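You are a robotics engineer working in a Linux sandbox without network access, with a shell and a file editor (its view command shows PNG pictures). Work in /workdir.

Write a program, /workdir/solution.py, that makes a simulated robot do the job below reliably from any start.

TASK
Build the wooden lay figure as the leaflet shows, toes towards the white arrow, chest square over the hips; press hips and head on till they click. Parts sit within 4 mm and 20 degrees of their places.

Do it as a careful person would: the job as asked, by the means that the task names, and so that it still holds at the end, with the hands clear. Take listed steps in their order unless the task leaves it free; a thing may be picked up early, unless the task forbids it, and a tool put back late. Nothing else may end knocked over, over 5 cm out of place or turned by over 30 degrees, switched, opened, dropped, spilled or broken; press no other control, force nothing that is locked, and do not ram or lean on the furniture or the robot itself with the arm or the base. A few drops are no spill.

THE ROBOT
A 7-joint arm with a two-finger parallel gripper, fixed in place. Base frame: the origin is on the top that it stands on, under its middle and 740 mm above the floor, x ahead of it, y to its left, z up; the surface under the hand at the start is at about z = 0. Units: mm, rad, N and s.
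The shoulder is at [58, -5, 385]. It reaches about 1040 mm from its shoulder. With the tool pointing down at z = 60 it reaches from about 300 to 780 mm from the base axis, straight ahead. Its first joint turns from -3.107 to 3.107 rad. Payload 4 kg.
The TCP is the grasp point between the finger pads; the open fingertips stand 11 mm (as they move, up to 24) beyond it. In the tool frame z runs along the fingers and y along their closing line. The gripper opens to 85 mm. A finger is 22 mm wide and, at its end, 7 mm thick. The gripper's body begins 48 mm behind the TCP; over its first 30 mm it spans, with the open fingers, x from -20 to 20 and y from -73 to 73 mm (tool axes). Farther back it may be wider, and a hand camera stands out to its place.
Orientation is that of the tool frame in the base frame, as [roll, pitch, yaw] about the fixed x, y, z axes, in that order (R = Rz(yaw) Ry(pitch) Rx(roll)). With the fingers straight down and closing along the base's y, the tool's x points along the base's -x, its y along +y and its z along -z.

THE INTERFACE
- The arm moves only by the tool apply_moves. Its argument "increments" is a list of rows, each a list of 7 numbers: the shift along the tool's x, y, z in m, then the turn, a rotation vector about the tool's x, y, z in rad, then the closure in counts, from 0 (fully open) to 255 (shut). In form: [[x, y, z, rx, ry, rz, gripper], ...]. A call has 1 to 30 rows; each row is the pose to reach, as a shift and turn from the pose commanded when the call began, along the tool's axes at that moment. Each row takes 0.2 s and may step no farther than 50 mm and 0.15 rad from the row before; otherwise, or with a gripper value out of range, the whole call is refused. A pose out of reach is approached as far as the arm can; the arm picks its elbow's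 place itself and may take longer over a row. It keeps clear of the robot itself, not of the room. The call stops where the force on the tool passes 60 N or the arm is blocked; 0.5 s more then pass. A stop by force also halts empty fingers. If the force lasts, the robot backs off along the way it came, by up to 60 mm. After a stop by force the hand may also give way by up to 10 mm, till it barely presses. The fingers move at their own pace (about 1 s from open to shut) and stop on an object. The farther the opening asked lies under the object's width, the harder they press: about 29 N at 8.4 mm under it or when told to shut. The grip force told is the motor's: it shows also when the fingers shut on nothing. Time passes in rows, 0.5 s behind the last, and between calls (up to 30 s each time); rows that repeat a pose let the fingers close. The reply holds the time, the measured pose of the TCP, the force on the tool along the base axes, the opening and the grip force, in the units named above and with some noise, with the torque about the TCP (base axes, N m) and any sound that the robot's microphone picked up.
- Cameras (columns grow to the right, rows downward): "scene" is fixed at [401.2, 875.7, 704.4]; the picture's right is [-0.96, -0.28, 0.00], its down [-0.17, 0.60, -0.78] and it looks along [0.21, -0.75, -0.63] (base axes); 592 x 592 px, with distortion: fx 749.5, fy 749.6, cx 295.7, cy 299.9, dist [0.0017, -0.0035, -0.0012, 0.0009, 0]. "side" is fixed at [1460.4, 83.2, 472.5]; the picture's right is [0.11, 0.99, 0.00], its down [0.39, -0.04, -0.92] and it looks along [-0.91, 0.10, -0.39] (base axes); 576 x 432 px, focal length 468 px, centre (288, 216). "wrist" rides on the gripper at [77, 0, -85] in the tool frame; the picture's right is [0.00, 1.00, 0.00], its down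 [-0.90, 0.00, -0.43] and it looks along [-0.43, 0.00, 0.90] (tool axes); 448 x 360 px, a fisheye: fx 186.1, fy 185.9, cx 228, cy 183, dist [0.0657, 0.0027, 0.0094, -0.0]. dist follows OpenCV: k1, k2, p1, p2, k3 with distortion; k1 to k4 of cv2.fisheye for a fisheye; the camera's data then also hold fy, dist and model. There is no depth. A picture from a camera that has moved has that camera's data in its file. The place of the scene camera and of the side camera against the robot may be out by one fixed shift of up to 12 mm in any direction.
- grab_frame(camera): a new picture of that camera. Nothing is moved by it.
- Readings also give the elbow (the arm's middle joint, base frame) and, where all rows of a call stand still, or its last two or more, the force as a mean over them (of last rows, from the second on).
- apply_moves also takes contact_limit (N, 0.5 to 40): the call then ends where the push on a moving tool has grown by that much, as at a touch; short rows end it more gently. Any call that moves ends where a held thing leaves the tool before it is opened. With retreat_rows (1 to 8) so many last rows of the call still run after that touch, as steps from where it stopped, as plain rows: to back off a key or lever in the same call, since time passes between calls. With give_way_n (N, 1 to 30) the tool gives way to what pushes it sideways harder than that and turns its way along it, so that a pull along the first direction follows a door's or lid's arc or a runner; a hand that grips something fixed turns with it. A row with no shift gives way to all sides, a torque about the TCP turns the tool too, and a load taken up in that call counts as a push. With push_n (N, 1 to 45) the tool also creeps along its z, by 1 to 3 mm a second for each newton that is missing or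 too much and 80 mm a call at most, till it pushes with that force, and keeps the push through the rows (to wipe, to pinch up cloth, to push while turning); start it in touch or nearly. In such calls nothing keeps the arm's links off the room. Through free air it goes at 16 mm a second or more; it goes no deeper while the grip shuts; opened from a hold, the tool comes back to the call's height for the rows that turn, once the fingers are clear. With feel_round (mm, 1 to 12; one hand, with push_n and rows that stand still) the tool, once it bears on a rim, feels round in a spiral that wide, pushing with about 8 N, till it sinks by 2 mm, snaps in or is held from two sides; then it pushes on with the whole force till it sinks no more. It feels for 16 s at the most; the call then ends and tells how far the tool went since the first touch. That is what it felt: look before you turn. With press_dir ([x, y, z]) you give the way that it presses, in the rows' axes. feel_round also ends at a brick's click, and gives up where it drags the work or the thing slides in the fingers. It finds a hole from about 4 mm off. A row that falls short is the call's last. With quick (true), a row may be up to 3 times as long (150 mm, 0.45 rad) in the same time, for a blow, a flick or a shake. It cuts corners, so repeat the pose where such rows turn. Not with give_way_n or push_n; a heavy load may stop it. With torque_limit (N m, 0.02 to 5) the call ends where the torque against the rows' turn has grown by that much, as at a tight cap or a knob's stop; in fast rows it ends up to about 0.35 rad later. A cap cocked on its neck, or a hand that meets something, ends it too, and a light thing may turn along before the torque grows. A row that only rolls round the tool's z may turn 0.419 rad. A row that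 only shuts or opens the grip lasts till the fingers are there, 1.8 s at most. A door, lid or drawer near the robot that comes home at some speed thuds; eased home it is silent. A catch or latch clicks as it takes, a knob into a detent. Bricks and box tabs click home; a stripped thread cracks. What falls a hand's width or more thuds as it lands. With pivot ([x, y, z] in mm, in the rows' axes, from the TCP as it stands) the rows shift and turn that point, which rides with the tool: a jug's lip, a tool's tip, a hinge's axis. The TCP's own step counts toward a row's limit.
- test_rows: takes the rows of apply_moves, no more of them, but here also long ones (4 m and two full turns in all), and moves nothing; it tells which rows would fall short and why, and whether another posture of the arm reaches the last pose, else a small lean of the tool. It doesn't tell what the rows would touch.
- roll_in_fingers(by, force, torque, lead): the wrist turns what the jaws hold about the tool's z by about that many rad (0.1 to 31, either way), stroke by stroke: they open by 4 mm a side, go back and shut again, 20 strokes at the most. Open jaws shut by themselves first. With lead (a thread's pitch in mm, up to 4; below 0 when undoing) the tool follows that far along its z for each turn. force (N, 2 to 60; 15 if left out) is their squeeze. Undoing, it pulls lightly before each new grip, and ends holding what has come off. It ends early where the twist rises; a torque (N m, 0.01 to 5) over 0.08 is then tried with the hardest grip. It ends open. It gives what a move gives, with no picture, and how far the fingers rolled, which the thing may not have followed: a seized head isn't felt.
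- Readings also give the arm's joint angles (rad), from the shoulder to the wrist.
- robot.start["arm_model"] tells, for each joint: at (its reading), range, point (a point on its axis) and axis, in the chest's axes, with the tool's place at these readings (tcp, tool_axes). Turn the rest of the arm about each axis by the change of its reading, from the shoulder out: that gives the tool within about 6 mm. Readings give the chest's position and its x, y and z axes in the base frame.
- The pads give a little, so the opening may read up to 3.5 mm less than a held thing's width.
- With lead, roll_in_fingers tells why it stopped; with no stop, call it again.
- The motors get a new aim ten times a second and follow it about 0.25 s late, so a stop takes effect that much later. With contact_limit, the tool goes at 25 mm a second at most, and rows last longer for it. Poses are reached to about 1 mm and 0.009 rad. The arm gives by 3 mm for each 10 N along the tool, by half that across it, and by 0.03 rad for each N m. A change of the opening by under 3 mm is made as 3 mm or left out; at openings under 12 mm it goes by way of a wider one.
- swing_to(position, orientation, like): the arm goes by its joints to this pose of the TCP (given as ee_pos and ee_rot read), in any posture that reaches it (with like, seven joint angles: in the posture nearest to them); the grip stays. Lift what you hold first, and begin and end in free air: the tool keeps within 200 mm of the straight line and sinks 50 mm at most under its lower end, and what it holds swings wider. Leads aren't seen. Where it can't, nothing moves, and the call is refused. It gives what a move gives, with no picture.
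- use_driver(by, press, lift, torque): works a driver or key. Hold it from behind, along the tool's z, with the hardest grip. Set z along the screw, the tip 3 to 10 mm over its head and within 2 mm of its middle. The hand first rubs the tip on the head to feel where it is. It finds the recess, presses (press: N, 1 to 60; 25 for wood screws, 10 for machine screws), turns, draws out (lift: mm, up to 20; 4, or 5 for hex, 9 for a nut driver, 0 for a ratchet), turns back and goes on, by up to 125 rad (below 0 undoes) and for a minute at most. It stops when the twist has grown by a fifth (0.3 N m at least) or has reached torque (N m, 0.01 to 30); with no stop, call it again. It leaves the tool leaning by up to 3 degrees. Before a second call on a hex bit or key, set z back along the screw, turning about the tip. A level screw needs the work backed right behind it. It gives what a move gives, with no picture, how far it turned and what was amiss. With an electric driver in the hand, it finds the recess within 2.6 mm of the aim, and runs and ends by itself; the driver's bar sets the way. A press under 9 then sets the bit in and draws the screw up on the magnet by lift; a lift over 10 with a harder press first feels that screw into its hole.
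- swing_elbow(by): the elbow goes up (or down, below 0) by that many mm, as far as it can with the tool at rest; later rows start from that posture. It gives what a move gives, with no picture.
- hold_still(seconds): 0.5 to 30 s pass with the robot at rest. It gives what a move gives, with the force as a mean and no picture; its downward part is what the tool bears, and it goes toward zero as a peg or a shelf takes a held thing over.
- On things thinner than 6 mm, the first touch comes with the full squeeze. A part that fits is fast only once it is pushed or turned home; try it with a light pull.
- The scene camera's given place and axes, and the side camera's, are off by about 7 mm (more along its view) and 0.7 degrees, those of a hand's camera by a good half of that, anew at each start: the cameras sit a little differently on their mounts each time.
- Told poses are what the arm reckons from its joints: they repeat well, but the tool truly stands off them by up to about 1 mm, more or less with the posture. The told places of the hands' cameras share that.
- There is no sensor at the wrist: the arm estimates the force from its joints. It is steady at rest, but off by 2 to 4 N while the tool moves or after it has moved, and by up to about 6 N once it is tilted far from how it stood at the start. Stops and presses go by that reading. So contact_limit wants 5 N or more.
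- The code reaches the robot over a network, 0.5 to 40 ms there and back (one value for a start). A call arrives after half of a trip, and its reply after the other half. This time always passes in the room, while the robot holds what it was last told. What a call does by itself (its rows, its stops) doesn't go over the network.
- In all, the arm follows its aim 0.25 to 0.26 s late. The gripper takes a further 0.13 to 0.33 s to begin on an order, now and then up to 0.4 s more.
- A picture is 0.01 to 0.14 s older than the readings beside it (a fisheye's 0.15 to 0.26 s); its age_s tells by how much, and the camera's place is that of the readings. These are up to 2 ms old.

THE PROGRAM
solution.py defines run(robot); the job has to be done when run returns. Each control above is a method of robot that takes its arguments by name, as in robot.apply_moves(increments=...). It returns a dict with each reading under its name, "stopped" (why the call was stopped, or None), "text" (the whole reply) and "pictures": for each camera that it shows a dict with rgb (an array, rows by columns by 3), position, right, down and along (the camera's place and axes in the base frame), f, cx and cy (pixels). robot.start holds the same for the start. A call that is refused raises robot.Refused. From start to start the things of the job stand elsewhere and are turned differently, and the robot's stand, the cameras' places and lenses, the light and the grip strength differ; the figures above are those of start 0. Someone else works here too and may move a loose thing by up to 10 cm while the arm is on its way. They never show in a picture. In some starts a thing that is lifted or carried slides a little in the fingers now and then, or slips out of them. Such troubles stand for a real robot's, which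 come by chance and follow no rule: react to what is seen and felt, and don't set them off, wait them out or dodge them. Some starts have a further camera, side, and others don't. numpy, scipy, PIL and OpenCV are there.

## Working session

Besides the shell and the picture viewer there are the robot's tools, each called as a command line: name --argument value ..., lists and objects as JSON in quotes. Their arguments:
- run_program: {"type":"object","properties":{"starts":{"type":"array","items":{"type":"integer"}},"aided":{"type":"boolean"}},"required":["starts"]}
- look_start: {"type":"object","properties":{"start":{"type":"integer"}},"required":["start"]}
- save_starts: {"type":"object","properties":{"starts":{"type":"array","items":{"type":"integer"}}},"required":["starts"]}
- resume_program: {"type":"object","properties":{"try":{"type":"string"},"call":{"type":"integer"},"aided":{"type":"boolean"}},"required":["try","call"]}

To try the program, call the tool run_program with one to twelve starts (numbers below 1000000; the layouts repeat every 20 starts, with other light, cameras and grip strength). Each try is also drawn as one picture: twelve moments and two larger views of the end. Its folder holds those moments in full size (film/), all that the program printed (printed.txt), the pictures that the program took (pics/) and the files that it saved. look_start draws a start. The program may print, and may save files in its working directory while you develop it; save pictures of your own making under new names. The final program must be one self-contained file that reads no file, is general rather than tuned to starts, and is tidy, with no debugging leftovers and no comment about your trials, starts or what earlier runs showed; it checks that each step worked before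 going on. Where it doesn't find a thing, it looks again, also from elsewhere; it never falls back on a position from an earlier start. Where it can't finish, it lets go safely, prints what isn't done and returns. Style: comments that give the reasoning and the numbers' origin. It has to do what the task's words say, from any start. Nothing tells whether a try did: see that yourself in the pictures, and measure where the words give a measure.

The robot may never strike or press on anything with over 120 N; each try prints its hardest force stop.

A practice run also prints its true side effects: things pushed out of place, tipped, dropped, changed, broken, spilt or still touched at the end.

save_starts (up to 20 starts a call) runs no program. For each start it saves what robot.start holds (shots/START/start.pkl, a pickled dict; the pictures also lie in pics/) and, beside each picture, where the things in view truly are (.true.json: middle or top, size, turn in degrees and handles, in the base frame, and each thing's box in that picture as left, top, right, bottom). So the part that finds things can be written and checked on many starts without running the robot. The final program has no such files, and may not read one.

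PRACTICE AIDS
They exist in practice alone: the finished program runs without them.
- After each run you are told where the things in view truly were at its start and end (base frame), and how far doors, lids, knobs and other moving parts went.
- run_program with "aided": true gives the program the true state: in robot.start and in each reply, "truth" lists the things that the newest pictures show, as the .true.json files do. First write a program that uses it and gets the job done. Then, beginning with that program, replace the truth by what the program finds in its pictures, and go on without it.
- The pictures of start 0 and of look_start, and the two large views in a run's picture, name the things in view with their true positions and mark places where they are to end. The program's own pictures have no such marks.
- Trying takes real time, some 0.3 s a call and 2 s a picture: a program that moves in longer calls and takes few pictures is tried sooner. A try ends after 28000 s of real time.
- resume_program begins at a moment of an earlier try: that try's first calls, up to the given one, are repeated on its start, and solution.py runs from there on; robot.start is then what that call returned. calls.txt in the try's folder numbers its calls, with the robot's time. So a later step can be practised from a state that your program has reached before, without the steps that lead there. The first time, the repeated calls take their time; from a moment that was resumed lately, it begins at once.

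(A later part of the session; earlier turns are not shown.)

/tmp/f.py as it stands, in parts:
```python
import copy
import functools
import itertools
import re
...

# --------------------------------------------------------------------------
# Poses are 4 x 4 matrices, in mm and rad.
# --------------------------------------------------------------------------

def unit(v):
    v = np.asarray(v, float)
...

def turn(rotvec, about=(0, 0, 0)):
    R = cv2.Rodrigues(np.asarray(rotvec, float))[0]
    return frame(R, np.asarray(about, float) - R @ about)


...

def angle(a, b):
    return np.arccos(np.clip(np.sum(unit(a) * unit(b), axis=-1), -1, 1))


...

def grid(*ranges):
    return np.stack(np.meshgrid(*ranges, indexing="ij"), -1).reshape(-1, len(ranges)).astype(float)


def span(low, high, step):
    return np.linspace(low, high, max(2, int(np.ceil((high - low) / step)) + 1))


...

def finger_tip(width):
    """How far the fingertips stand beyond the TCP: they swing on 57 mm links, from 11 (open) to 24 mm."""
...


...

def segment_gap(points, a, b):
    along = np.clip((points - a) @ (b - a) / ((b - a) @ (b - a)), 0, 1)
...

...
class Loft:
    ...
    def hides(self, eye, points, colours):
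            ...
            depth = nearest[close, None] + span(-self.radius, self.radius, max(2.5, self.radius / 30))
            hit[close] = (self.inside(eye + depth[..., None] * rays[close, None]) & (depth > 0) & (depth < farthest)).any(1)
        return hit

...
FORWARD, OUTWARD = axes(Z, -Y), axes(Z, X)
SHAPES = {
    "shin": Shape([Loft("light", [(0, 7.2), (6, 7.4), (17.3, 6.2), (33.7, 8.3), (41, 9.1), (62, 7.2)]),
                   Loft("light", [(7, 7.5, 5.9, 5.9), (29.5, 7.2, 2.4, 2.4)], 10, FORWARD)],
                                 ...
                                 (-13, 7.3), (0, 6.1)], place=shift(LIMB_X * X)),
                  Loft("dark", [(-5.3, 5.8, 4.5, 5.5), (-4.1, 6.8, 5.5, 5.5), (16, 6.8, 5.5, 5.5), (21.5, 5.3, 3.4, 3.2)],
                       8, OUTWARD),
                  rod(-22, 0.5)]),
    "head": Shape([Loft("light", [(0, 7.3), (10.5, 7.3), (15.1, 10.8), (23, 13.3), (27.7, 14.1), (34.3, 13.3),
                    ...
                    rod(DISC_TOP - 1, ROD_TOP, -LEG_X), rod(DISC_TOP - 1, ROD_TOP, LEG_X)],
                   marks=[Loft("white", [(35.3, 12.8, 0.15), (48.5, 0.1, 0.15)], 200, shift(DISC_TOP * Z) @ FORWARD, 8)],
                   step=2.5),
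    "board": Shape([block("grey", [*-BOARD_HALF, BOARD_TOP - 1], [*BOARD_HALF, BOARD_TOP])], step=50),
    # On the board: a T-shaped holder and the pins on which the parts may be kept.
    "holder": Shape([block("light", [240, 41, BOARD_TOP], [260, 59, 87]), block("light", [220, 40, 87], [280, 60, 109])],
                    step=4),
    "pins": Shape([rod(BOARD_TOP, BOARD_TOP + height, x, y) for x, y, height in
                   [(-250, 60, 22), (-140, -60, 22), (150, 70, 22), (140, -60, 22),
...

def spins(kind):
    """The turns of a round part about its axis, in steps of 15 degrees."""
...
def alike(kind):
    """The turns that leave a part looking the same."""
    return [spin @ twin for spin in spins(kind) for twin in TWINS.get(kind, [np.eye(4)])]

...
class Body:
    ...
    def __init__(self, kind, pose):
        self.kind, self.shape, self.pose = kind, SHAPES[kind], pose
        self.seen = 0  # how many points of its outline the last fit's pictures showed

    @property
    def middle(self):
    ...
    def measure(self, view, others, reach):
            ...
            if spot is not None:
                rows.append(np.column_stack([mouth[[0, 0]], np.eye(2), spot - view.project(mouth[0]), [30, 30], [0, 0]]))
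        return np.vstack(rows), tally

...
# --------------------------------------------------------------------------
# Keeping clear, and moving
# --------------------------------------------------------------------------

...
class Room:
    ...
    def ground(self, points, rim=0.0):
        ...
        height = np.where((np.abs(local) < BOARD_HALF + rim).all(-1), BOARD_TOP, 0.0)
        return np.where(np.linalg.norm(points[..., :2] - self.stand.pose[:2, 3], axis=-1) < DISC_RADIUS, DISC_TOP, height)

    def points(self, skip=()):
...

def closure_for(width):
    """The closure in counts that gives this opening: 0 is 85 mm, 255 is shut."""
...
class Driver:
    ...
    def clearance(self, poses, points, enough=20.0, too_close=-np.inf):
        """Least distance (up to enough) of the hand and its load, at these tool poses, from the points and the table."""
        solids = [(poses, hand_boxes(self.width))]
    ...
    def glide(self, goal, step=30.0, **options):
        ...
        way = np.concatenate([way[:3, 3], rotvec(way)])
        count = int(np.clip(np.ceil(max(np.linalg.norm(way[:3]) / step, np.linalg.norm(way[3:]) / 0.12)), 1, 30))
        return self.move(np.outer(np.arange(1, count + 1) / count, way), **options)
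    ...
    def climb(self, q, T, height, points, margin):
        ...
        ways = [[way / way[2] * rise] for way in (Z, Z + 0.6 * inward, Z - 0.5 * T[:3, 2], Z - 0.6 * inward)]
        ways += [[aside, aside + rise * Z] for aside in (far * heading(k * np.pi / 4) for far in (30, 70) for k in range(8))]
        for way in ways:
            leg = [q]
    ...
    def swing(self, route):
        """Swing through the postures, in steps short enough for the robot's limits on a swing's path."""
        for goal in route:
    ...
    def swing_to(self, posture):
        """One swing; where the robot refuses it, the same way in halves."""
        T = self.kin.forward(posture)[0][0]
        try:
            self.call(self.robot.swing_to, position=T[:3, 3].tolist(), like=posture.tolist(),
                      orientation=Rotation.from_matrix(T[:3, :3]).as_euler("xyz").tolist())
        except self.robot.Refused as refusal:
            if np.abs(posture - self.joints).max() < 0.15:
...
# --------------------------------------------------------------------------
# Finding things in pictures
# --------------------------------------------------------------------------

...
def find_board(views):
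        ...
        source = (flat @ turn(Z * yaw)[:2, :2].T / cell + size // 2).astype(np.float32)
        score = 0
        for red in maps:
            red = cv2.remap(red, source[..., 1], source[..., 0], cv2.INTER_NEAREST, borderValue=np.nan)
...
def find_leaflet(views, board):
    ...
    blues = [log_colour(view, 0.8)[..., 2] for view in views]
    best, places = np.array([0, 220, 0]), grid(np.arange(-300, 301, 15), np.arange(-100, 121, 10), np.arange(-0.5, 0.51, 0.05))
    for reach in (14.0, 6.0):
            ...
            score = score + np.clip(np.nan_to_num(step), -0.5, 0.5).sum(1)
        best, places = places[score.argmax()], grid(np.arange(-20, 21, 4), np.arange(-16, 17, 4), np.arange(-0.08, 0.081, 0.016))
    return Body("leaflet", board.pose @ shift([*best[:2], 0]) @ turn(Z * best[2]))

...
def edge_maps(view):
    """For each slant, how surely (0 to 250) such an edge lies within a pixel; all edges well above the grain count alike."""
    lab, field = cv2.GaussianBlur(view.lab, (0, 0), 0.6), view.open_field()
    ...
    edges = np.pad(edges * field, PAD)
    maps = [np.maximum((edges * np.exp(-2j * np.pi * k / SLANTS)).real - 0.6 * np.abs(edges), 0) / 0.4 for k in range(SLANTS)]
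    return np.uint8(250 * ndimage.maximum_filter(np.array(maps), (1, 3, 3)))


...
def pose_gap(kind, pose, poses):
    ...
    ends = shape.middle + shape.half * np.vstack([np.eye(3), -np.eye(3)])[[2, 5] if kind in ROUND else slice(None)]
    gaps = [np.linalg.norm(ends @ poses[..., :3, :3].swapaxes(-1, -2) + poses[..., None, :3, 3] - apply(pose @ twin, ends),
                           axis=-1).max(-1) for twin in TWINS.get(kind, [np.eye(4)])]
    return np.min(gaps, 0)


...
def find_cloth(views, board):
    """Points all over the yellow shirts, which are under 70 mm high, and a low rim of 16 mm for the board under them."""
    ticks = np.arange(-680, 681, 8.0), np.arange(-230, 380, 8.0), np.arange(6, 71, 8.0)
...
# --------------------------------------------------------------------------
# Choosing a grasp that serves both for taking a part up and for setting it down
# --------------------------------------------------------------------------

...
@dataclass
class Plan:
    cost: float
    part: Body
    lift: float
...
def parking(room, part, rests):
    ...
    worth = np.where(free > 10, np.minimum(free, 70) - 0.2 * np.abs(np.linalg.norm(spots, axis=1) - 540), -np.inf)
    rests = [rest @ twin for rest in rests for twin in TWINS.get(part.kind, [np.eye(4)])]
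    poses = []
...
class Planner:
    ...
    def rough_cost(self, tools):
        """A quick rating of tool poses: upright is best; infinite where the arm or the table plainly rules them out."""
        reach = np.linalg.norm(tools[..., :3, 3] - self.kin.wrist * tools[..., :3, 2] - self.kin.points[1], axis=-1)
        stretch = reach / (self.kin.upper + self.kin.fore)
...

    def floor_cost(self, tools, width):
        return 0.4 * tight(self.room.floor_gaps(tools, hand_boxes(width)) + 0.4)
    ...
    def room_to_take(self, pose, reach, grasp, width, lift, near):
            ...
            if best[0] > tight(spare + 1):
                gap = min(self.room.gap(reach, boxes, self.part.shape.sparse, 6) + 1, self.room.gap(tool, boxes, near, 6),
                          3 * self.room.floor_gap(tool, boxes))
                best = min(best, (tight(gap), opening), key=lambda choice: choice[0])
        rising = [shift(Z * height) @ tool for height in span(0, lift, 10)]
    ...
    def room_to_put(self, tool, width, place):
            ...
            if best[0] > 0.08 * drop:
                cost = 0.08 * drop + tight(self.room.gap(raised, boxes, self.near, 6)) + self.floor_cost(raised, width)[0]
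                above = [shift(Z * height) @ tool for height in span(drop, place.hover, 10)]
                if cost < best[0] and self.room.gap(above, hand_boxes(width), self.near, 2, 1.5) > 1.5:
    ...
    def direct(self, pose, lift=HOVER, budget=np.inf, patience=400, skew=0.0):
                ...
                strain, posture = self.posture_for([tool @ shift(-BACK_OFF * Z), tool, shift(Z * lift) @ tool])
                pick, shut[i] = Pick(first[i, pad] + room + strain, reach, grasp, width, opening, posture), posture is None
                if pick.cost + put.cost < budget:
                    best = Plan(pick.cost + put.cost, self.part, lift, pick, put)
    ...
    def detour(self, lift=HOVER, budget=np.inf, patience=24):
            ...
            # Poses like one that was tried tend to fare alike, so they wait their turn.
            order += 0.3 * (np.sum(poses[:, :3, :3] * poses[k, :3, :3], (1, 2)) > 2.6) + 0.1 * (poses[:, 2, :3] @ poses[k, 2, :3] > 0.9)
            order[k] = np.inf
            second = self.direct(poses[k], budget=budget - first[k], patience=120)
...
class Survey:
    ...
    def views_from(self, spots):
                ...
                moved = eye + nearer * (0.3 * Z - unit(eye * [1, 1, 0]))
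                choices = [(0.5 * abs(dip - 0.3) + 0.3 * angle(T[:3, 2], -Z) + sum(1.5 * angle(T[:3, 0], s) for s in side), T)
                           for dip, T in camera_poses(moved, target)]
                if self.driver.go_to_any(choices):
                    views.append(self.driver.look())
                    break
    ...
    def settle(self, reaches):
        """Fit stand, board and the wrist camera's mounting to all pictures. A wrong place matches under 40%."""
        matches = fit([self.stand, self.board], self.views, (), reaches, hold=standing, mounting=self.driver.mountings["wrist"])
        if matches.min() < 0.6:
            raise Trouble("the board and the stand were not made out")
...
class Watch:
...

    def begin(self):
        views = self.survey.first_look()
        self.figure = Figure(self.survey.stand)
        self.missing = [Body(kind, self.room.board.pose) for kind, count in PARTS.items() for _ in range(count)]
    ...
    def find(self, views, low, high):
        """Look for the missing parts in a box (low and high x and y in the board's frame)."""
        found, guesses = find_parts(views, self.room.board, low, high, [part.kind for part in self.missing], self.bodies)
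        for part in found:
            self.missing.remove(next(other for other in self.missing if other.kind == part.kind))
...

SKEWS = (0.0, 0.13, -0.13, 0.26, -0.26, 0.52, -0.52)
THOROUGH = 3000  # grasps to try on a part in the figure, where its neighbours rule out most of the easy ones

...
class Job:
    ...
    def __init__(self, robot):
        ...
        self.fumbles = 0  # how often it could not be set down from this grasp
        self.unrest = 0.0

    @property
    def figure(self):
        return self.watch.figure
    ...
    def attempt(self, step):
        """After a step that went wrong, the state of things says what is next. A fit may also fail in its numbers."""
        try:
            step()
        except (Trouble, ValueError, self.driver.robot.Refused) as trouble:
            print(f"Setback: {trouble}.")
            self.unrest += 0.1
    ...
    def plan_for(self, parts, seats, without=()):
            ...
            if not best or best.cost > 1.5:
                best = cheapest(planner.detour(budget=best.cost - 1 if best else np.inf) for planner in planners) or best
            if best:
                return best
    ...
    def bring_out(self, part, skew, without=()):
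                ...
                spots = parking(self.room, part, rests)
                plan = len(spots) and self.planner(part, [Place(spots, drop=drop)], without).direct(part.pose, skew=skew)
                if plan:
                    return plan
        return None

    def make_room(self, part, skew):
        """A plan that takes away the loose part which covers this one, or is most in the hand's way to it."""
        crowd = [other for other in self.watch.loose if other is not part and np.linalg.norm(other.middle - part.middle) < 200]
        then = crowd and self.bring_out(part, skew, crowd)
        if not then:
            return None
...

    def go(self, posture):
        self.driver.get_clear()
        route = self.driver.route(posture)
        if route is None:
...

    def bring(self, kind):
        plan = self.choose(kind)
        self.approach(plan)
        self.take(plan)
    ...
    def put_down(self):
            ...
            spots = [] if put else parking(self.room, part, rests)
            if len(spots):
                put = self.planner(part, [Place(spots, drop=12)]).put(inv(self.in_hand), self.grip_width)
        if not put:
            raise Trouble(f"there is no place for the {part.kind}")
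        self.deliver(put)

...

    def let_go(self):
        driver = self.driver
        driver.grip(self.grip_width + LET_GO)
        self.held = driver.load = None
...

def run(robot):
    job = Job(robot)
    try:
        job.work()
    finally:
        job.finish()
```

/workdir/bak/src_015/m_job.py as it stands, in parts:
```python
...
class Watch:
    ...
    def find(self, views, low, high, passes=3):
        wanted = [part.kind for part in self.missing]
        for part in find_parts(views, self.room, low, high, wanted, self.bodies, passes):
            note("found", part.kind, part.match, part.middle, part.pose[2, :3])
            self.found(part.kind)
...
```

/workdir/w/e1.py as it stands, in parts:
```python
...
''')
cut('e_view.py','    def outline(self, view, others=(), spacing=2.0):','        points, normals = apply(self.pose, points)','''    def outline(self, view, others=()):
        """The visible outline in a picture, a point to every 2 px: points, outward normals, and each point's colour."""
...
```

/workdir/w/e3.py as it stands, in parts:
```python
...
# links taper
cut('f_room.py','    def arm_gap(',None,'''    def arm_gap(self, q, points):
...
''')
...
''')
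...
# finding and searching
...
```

```bash
cd /workdir/w; export OMP_NUM_THREADS=1 OPENBLAS_NUM_THREADS=1; rm -rf ../bak/src_018b; cp -r ../src ../bak/src_018b; python - <<'E'
from ed import *
# ---- head
sub('a_head.py','''import copy
import functools
''','''"""Builds the wooden lay figure on its stand, in the order of the leaflet.

1. The wrist camera looks the table over. Measured shapes of the board, the stand and the ten parts
   are fitted to the edges in its pictures, which also shows how the camera sits on its mount.
2. For each part a grasp is searched that has room both on the table and at the part's seat. Where
   there is none, the part is first set down in the open and taken anew.
3. Over the seat, the held part and the figure are measured together. The rod or hole is then felt
   for with a light touch, and hips and head are pressed on till a click is heard.
4. Each part is looked at once it sits, and the whole figure at the end. What has been moved or has
   slipped is searched for again; what sits turned or too high is taken again and set right.

Units are mm, rad and N, in the robot's base frame unless another is named.
"""

import copy
import functools
''')
sub('a_head.py','''# Poses are 4 x 4 matrices, in mm and rad.
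''','''# Geometry; a pose is a 4 x 4 matrix
''')
sub('a_head.py','''def turn(rotvec, about=(0, 0, 0)):
    R = cv2.Rodrigues(np.asarray(rotvec, float))[0]
''','''def turn(vector, about=(0, 0, 0)):
    """The turn by a rotation vector about a point."""
    R = cv2.Rodrigues(np.asarray(vector, float))[0]
''')
sub('a_head.py','''def grid(*ranges):
''','''def grid(*ranges):
    """All combinations of the ranges' values, one to a row."""
''')
sub('a_head.py','''def span(low, high, step):
''','''def span(low, high, step):
    """Even steps of at most this size, both ends included."""
''')
cut('b_kin.py','''def segment_gap(''',None,'')
sub('b_kin.py','''def finger_tip(width):''','''# The hand's sizes are those of the robot's description, and else were read off pictures of it.

def finger_tip(width):''')
# ---- shapes
sub('d_shape.py','''            hit[close] = (self.inside(eye + depth[..., None] * rays[close, None]) & (depth > 0) & (depth < farthest)).any(1)
''','''            within = self.inside(eye + depth[..., None] * rays[close, None])
            hit[close] = (within & (depth > 0) & (depth < farthest)).any(1)
''')
sub('d_shape.py','''                  Loft("dark", [(-5.3, 5.8, 4.5, 5.5), (-4.1, 6.8, 5.5, 5.5), (16, 6.8, 5.5, 5.5), (21.5, 5.3, 3.4, 3.2)],
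                       8, OUTWARD),
''','''                  Loft("dark", [(-5.3, 5.8, 4.5, 5.5), (-4.1, 6.8, 5.5, 5.5), (16, 6.8, 5.5, 5.5),
                                (21.5, 5.3, 3.4, 3.2)], 8, OUTWARD),
''')
sub('d_shape.py','''                   marks=[Loft("white", [(35.3, 12.8, 0.15), (48.5, 0.1, 0.15)], 200, shift(DISC_TOP * Z) @ FORWARD, 8)],
                   step=2.5),
''','''                   marks=[ARROW], step=2.5),
''')
sub('d_shape.py','''SHAPES = {
''','''ARROW = Loft("white", [(35.3, 12.8, 0.15), (48.5, 0.1, 0.15)], 200, shift(DISC_TOP * Z) @ FORWARD, 8)
SHAPES = {
''')
sub('d_shape.py','''    "holder": Shape([block("light", [240, 41, BOARD_TOP], [260, 59, 87]), block("light", [220, 40, 87], [280, 60, 109])],
                    step=4),
''','''    "holder": Shape([block("light", [240, 41, BOARD_TOP], [260, 59, 87]),
                     block("light", [220, 40, 87], [280, 60, 109])], step=4),
''')
# ---- view
sub('e_view.py','''                rows.append(np.column_stack([mouth[[0, 0]], np.eye(2), spot - view.project(mouth[0]), [30, 30], [0, 0]]))
''','''                # A hole's middle is free of the shading that shifts edges, so it counts like 30 of them.
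                off = spot - view.project(mouth[0])
                rows.append(np.column_stack([mouth[[0, 0]], np.eye(2), off, [30, 30], [0, 0]]))
''')
sub('e_view.py','''        self.seen = 0  # how many points of its outline the last fit's pictures showed
''','''        self.seen = 0  # how many points of its outline the last fit's pictures showed
        self.match = 0.0  # the share of those that had an edge, where that is kept
''')
# ---- room, driver
sub('f_room.py','''# Keeping clear, and moving
''','''# Keeping clear of things
''')
sub('f_room.py','''        return np.where(np.linalg.norm(points[..., :2] - self.stand.pose[:2, 3], axis=-1) < DISC_RADIUS, DISC_TOP, height)
''','''        on_disc = np.linalg.norm(points[..., :2] - self.stand.pose[:2, 3], axis=-1) < DISC_RADIUS
        return np.where(on_disc, DISC_TOP, height)
''')
sub('g_drive.py','''def closure_for(width):''','''# --------------------------------------------------------------------------
# Moving
# --------------------------------------------------------------------------

def closure_for(width):''')
sub('g_drive.py','''"""Least distance (up to enough) of the hand and its load, at these tool poses, from the points and the table."""''',
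'''"""Least distance (up to enough) of the hand and its load at these poses from the points and the table."""''')
sub('g_drive.py','''        ways += [[aside, aside + rise * Z] for aside in (far * heading(k * np.pi / 4) for far in (30, 70) for k in range(8))]
''','''        asides = [far * heading(k * np.pi / 4) for far in (30, 70) for k in range(8)]
        ways += [[aside, aside + rise * Z] for aside in asides]
''')
sub('g_drive.py','''        count = int(np.clip(''','''        # A row may turn by 0.15 rad at most, and a call may have 30 rows.
        count = int(np.clip(''')
sub('g_drive.py','''        """Swing through the postures, in steps short enough for the robot's limits on a swing's path."""''',
'''        """Swing through the postures, in steps that keep well within a swing's limits (200 mm aside, 50 down)."""''')
sub('g_drive.py','''        T = self.kin.forward(posture)[0][0]
        try:
            self.call(self.robot.swing_to, position=T[:3, 3].tolist(), like=posture.tolist(),
                      orientation=Rotation.from_matrix(T[:3, :3]).as_euler("xyz").tolist())
''','''        T = self.kin.forward(posture)[0][0]
        try:
            self.call(self.robot.swing_to, position=T[:3, 3].tolist(), orientation=roll_pitch_yaw(T),
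                      like=posture.tolist())
''')
sub('a_head.py','''def angle(a, b):''','''def roll_pitch_yaw(T):
    """A pose's orientation as the robot takes it. The roll is found last, so a pitch of 90 degrees does no harm."""
    yaw, pitch = np.arctan2(T[1, 0], T[0, 0]), np.arctan2(-T[2, 0], np.hypot(T[0, 0], T[1, 0]))
    rest = turn(-pitch * Y) @ turn(-yaw * Z) @ T
    return [float(np.arctan2(rest[2, 1], rest[1, 1])), float(pitch), float(yaw)]


def angle(a, b):''')
# ---- finding
sub('h_find.py','''# Finding things in pictures
''','''# Finding the board, the stand and the leaflet
''')
cut('h_find.py','''    best, places = np.array([0, 220, 0])''','''        score = 0
        cos, sin''','''    # Places are (x, y, yaw) in the board's frame: first all behind the board, then finely round the best.
    coarse = grid(np.arange(-300, 301, 15), np.arange(-100, 121, 10), np.arange(-0.5, 0.51, 0.05))
    fine = grid(np.arange(-20, 21, 4), np.arange(-16, 17, 4), np.arange(-0.08, 0.081, 0.016))
    best = np.array([0, 220, 0])
    for reach, steps in ((14.0, coarse), (6.0, fine)):
        places = best + steps
''')
cut('h_find.py','''        best, places = places[score.argmax()]''','''    return Body("leaflet"''','''        best = places[score.argmax()]
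''')
sub('i_parts.py','''"""For each slant, how surely (0 to 250) such an edge lies within a pixel; all edges well above the grain count alike."""''',
'''"""For each slant, how surely (0 to 250) such an edge lies within a pixel; all above the grain count alike."""''')
sub('i_parts.py','''    maps = [np.maximum((edges * np.exp(-2j * np.pi * k / SLANTS)).real - 0.6 * np.abs(edges), 0) / 0.4 for k in range(SLANTS)]
    return np.uint8(250 * ndimage.maximum_filter(np.array(maps), (1, 3, 3)))
''','''    # An edge counts for the slants within 27 degrees of its own: 0.6 is the cosine of twice that.
    maps = [(edges * np.exp(-2j * np.pi * k / SLANTS)).real - 0.6 * np.abs(edges) for k in range(SLANTS)]
    return np.uint8(250 * ndimage.maximum_filter(np.maximum(maps, 0) / 0.4, (1, 3, 3)))
''')
sub('i_parts.py','''    gaps = [np.linalg.norm(ends @ poses[..., :3, :3].swapaxes(-1, -2) + poses[..., None, :3, 3] - apply(pose @ twin, ends),
                           axis=-1).max(-1) for twin in TWINS.get(kind, [np.eye(4)])]
    return np.min(gaps, 0)
''','''    there = ends @ poses[..., :3, :3].swapaxes(-1, -2) + poses[..., None, :3, 3]
    return np.min([np.linalg.norm(there - apply(pose @ twin, ends), axis=-1).max(-1) for twin in twins(kind)], 0)
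''')
sub('i_parts.py','''"""Points all over the yellow shirts, which are under 70 mm high, and a low rim of 16 mm for the board under them."""''',
'''"""Points all over the yellow shirts (under 70 mm high), with a low rim of 16 mm for a board under them."""''')
sub('d_shape.py','''def spins(kind):''','''def twins(kind):
    return TWINS.get(kind, [np.eye(4)])


def spins(kind):''')
sub('d_shape.py','for twin in TWINS.get(kind, [np.eye(4)])]','for twin in twins(kind)]',2)
sub('j_plan.py','TWINS.get(part.kind, [np.eye(4)])','twins(part.kind)')
# ---- planner
sub('j_plan.py','''# Choosing a grasp that serves both for taking a part up and for setting it down
''','''# Choosing a grasp that serves both for taking a part up and for setting it down.
# Choices are weighed by costs: 0 is an upright hand with room all round, 1 is about one real drawback.
''')
cut('j_plan.py','''        reach = np.linalg.norm(tools[..., :3, 3] - self.kin.wrist''','''    def floor_cost''','''        wrist = tools[..., :3, 3] - self.kin.wrist * tools[..., :3, 2]
        stretch = np.linalg.norm(wrist - self.kin.points[1], axis=-1) / (self.kin.upper + self.kin.fore)
        up = tools[..., 2, :]
        lean, cant = np.arccos(np.clip(-up[..., 2], -1, 1)), np.abs(up[..., 1])  # of the fingers and the closing line
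        lowest = np.minimum(up @ [-60, 0, -64, 1], up @ [100, 0, -80, 1])  # the corners of the hand's box and camera
        possible = (stretch > 0.3) & (stretch < 0.985) & (lean < 1.62) & (cant < 0.45) & (lowest > 0)
        return np.where(possible, 0.35 * lean ** 2 + 2 * cant + 8 * np.maximum(stretch - 0.9, 0), np.inf)

''')
sub('j_plan.py','''                gap = min(self.room.gap(reach, boxes, self.part.shape.sparse, 6) + 1, self.room.gap(tool, boxes, near, 6),
                          3 * self.room.floor_gap(tool, boxes))
''','''                # The part itself and the table's height are better known than the neighbours.
                gap = min(self.room.gap(reach, boxes, self.part.shape.sparse, 6) + 1,
                          3 * self.room.floor_gap(tool, boxes), self.room.gap(tool, boxes, near, 6))
''')
sub('j_plan.py','''                cost = 0.08 * drop + tight(self.room.gap(raised, boxes, self.near, 6)) + self.floor_cost(raised, width)[0]
''','''                gap = self.room.gap(raised, boxes, self.near, 6)
                cost = 0.08 * drop + tight(gap) + self.floor_cost(raised, width)[0]
''')
sub('j_plan.py','''                pick, shut[i] = Pick(first[i, pad] + room + strain, reach, grasp, width, opening, posture), posture is None
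''','''                pick = Pick(first[i, pad] + room + strain, reach, grasp, width, opening, posture)
                shut[i] = posture is None
''')
sub('j_plan.py','''            order += 0.3 * (np.sum(poses[:, :3, :3] * poses[k, :3, :3], (1, 2)) > 2.6) + 0.1 * (poses[:, 2, :3] @ poses[k, 2, :3] > 0.9)
''','''            same_turn = np.sum(poses[:, :3, :3] * poses[k, :3, :3], (1, 2)) > 2.6  # within 37 degrees
            same_side_up = poses[:, 2, :3] @ poses[k, 2, :3] > 0.9
            order += 0.3 * same_turn + 0.1 * same_side_up
''')
sub('j_plan.py','''class Plan:
''','''class Plan:
    """How to move a part; lift is how far it is first raised straight up."""
''')
# ---- survey
sub('k_survey.py','''                choices = [(0.5 * abs(dip - 0.3) + 0.3 * angle(T[:3, 2], -Z) + sum(1.5 * angle(T[:3, 0], s) for s in side), T)
                           for dip, T in camera_poses(moved, target)]
''','''                choices = [(0.5 * abs(dip - 0.3) + 0.3 * angle(T[:3, 2], -Z)
                            + sum(1.5 * angle(T[:3, 0], way) for way in side), T)
                           for dip, T in camera_poses(moved, target)]
''')
sub('k_survey.py','''        matches = fit([self.stand, self.board], self.views, (), reaches, hold=standing, mounting=self.driver.mountings["wrist"])
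''','''        wrist = self.driver.mountings["wrist"]
        matches = fit([self.stand, self.board], self.views, (), reaches, hold=standing, mounting=wrist)
''')
# ---- job
sub('m_job.py','''        found, guesses = find_parts(views, self.room.board, low, high, [part.kind for part in self.missing], self.bodies)
''','''        wanted = [part.kind for part in self.missing]
        found, guesses = find_parts(views, self.room.board, low, high, wanted, self.bodies)
''')
sub('m_job.py','''                best = cheapest(planner.detour(budget=best.cost - 1 if best else np.inf) for planner in planners) or best
''','''                budget = best.cost - 1 if best else np.inf
                best = cheapest(planner.detour(budget=budget) for planner in planners) or best
''')
sub('m_job.py','''                plan = len(spots) and self.planner(part, [Place(spots, drop=drop)], without).direct(part.pose, skew=skew)
                if plan:
                    return plan
''','''                if len(spots):
                    plan = self.planner(part, [Place(spots, drop=drop)], without).direct(part.pose, skew=skew)
                    if plan:
                        return plan
''')
sub('m_job.py','''        crowd = [other for other in self.watch.loose if other is not part and np.linalg.norm(other.middle - part.middle) < 200]
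''','''        crowd = [other for other in self.watch.loose
                 if other is not part and np.linalg.norm(other.middle - part.middle) < 200]
''')
sub('m_job.py','''        """After a step that went wrong, the state of things says what is next. A fit may also fail in its numbers."""
        try:
            step()
        except (Trouble, ValueError, self.driver.robot.Refused) as trouble:
''','''        """Do a step. Whatever goes wrong in it, the state of things says what is next, and the hand ends empty."""
        try:
            step()
        except Exception as trouble:
''')
sub('m_job.py','''    def begin(self):
''','''    def begin(self):
        """The first look; parts may lie up to a hand's breadth off the board."""
''')
sub('m_job.py','''    def go(self, posture):
''','''    def go(self, posture):
        """Swing the arm to a posture by a clear way."""
''')
sub('m_job.py','''    def bring(self, kind):
''','''    def bring(self, kind):
        """Move one part: into its seat, or to where it can be taken for that."""
''')
sub('m_job.py','''    def let_go(self):
''','''    def let_go(self):
        """Open the fingers a little, and back off along them."""
''')
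sub('m_job.py','''        self.unrest = 0.0

    @property
    def figure''','''        self.unrest = 0.0  # grows by 0.1 with each setback, till a part is seated

    @property
    def figure''')
sub('m_job.py','''SKEWS = (0.0, 0.13, -0.13, 0.26, -0.26, 0.52, -0.52)
''','''SKEWS = (0.0, 0.13, -0.13, 0.26, -0.26, 0.52, -0.52)  # by which the fingers may swivel a part: up to 30 degrees
''')
sub('m_job.py','''def run(robot):
    job = Job(robot)
    try:
        job.work()
    finally:
        job.finish()
''','''def run(robot):
    job = Job(robot)
    job.work()
    job.finish()
''')
E
sh bld.sh; python fin.py /tmp/f.py; awk 'length>120{print FNR": "$0}' /tmp/f.py; python - <<'E'
exec(open('core.py').read())
r=np.random.default_rng(0); e=0
Rs=list(Rotation.random(300,random_state=1).as_matrix())+[Rotation.from_euler('xyz',[r.uniform(-3,3),s*(np.pi/2-d),r.uniform(-3,3)]).as_matrix() for s in(1,-1) for d in(0,1e-9,1e-6,1e-3) for _ in range(10)]
print(max(np.abs(Rotation.from_euler('xyz',roll_pitch_yaw(frame(R))).as_matrix()-R).max() for R in Rs))
E
grep -n "^def \|^class \|^# --" /tmp/f.py | sed -n 1,12p; grep -n -B3 -A3 "^# ----------" /tmp/f.py | grep -c .
```

```text
2587 lines; long: 0
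5.551115123125783e-16
31:# --------------------------------------------------------------------------
33:# --------------------------------------------------------------------------
35:def unit(v):
40:def frame(rotation=None, position=(0, 0, 0)):
48:def shift(v):
52:def turn(vector, about=(0, 0, 0)):
58:def axes(y, z, position=(0, 0, 0)):
65:def apply(T, points):
69:def rotvec(T):
73:def roll_pitch_yaw(T):
80:def angle(a, b):
84:def heading(yaw):
131
```

```bash
cd /workdir; export OMP_NUM_THREADS=1 OPENBLAS_NUM_THREADS=1; python w/fin.py /tmp/f.py; wc /tmp/f.py; grep -n "note(\|traceback\|extra(\|desc(\|open(\|pickle\|truth" /tmp/f.py; tail -20 src/b_kin.py; cat w/sim.py
```

```text
2587 lines; long: 0
  2587  16628 130451 /tmp/f.py
772:    def note(self, *bodies):
1604:        def is_open(j):
1783:        self.room.note(self.holder, self.pins, self.stand, self.leaflet)
2031:        self.room.note(part)
2057:        self.room.note(*self.figure.bodies)
2063:        self.room.note(*self.figure.bodies)
2125:        self.room.note(*self.figure.bodies)
2353:            self.room.note(part)
            ([-60, -20, -112], [-35, 20, -64]),  # a box opposite the camera
            ([35, -17, -120], [100, 17, -80]),  # the camera on its bracket
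            ([35, -47, -185], [80, 47, -135])]  # the arm's own camera housing
    return np.concatenate([finger_boxes(width, links), body])


@functools.lru_cache(maxsize=None)
def sight_boxes(width):
    """What of the hand stands in its camera's way; it is slimmer than the room that is kept for it."""
    outer = width / 2 + 31
    return finger_boxes(width, [([-16, 0, -105], [16, max(outer, 60), -54]),
                                ([-20, 0.42 * width - 1, -54], [20, outer, finger_tip(width) - 48])])


def box_gap(points, boxes):
    """Distance of each point from the nearest box, negative inside."""
    out = np.abs(points[..., None, :] - boxes.mean(1)) - (boxes[:, 1] - boxes[:, 0]) / 2
    return (np.linalg.norm(np.maximum(out, 0), axis=-1) + np.minimum(out.max(-1), 0)).min(-1)


from bench import *
def sim(lay,job=None,verbose=True):
    if job is None: job,B=world(lay)
    w=job.watch; out=[]; t0=time.time()
    for i in range(24):
        seat=next((s for s in job.figure.seats if not s.part),None)
        if not seat: break
        try: p=job.choose(seat.kind)
        except Trouble as e:
            for m in w.missing[:]: w.add(m); w.missing.remove(m)
            out.append('FAIL %s'%e); dump(job,f'bench/f{lay}.pkl'); break
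        job.driver.reading=dict(job.driver.reading,**{'joint angles':p.put.posture})
        w.remove(p.part); to=isinstance(p.put.place,Seat); d=desc(p).split()
        if to: w.seat(p.part,p.put.place)
        else: p.part.pose=p.put.place.poses[p.put.index]; w.add(tidy(p.part))
        if not to or p.cost>2: out.append('%s%s %.1f %s o%s'%(p.part.kind,'' if to else '>B',p.cost,d[2],d[4][1:]))
        if i>17: out.append('LOOP'); dump(job,f'bench/f{lay}.pkl'); break
    print(lay,'%.0fs'%(time.time()-t0),i,' | '.join(out),flush=True)
if __name__=='__main__':
    for lay in map(int,sys.argv[1:]): sim(lay)
```

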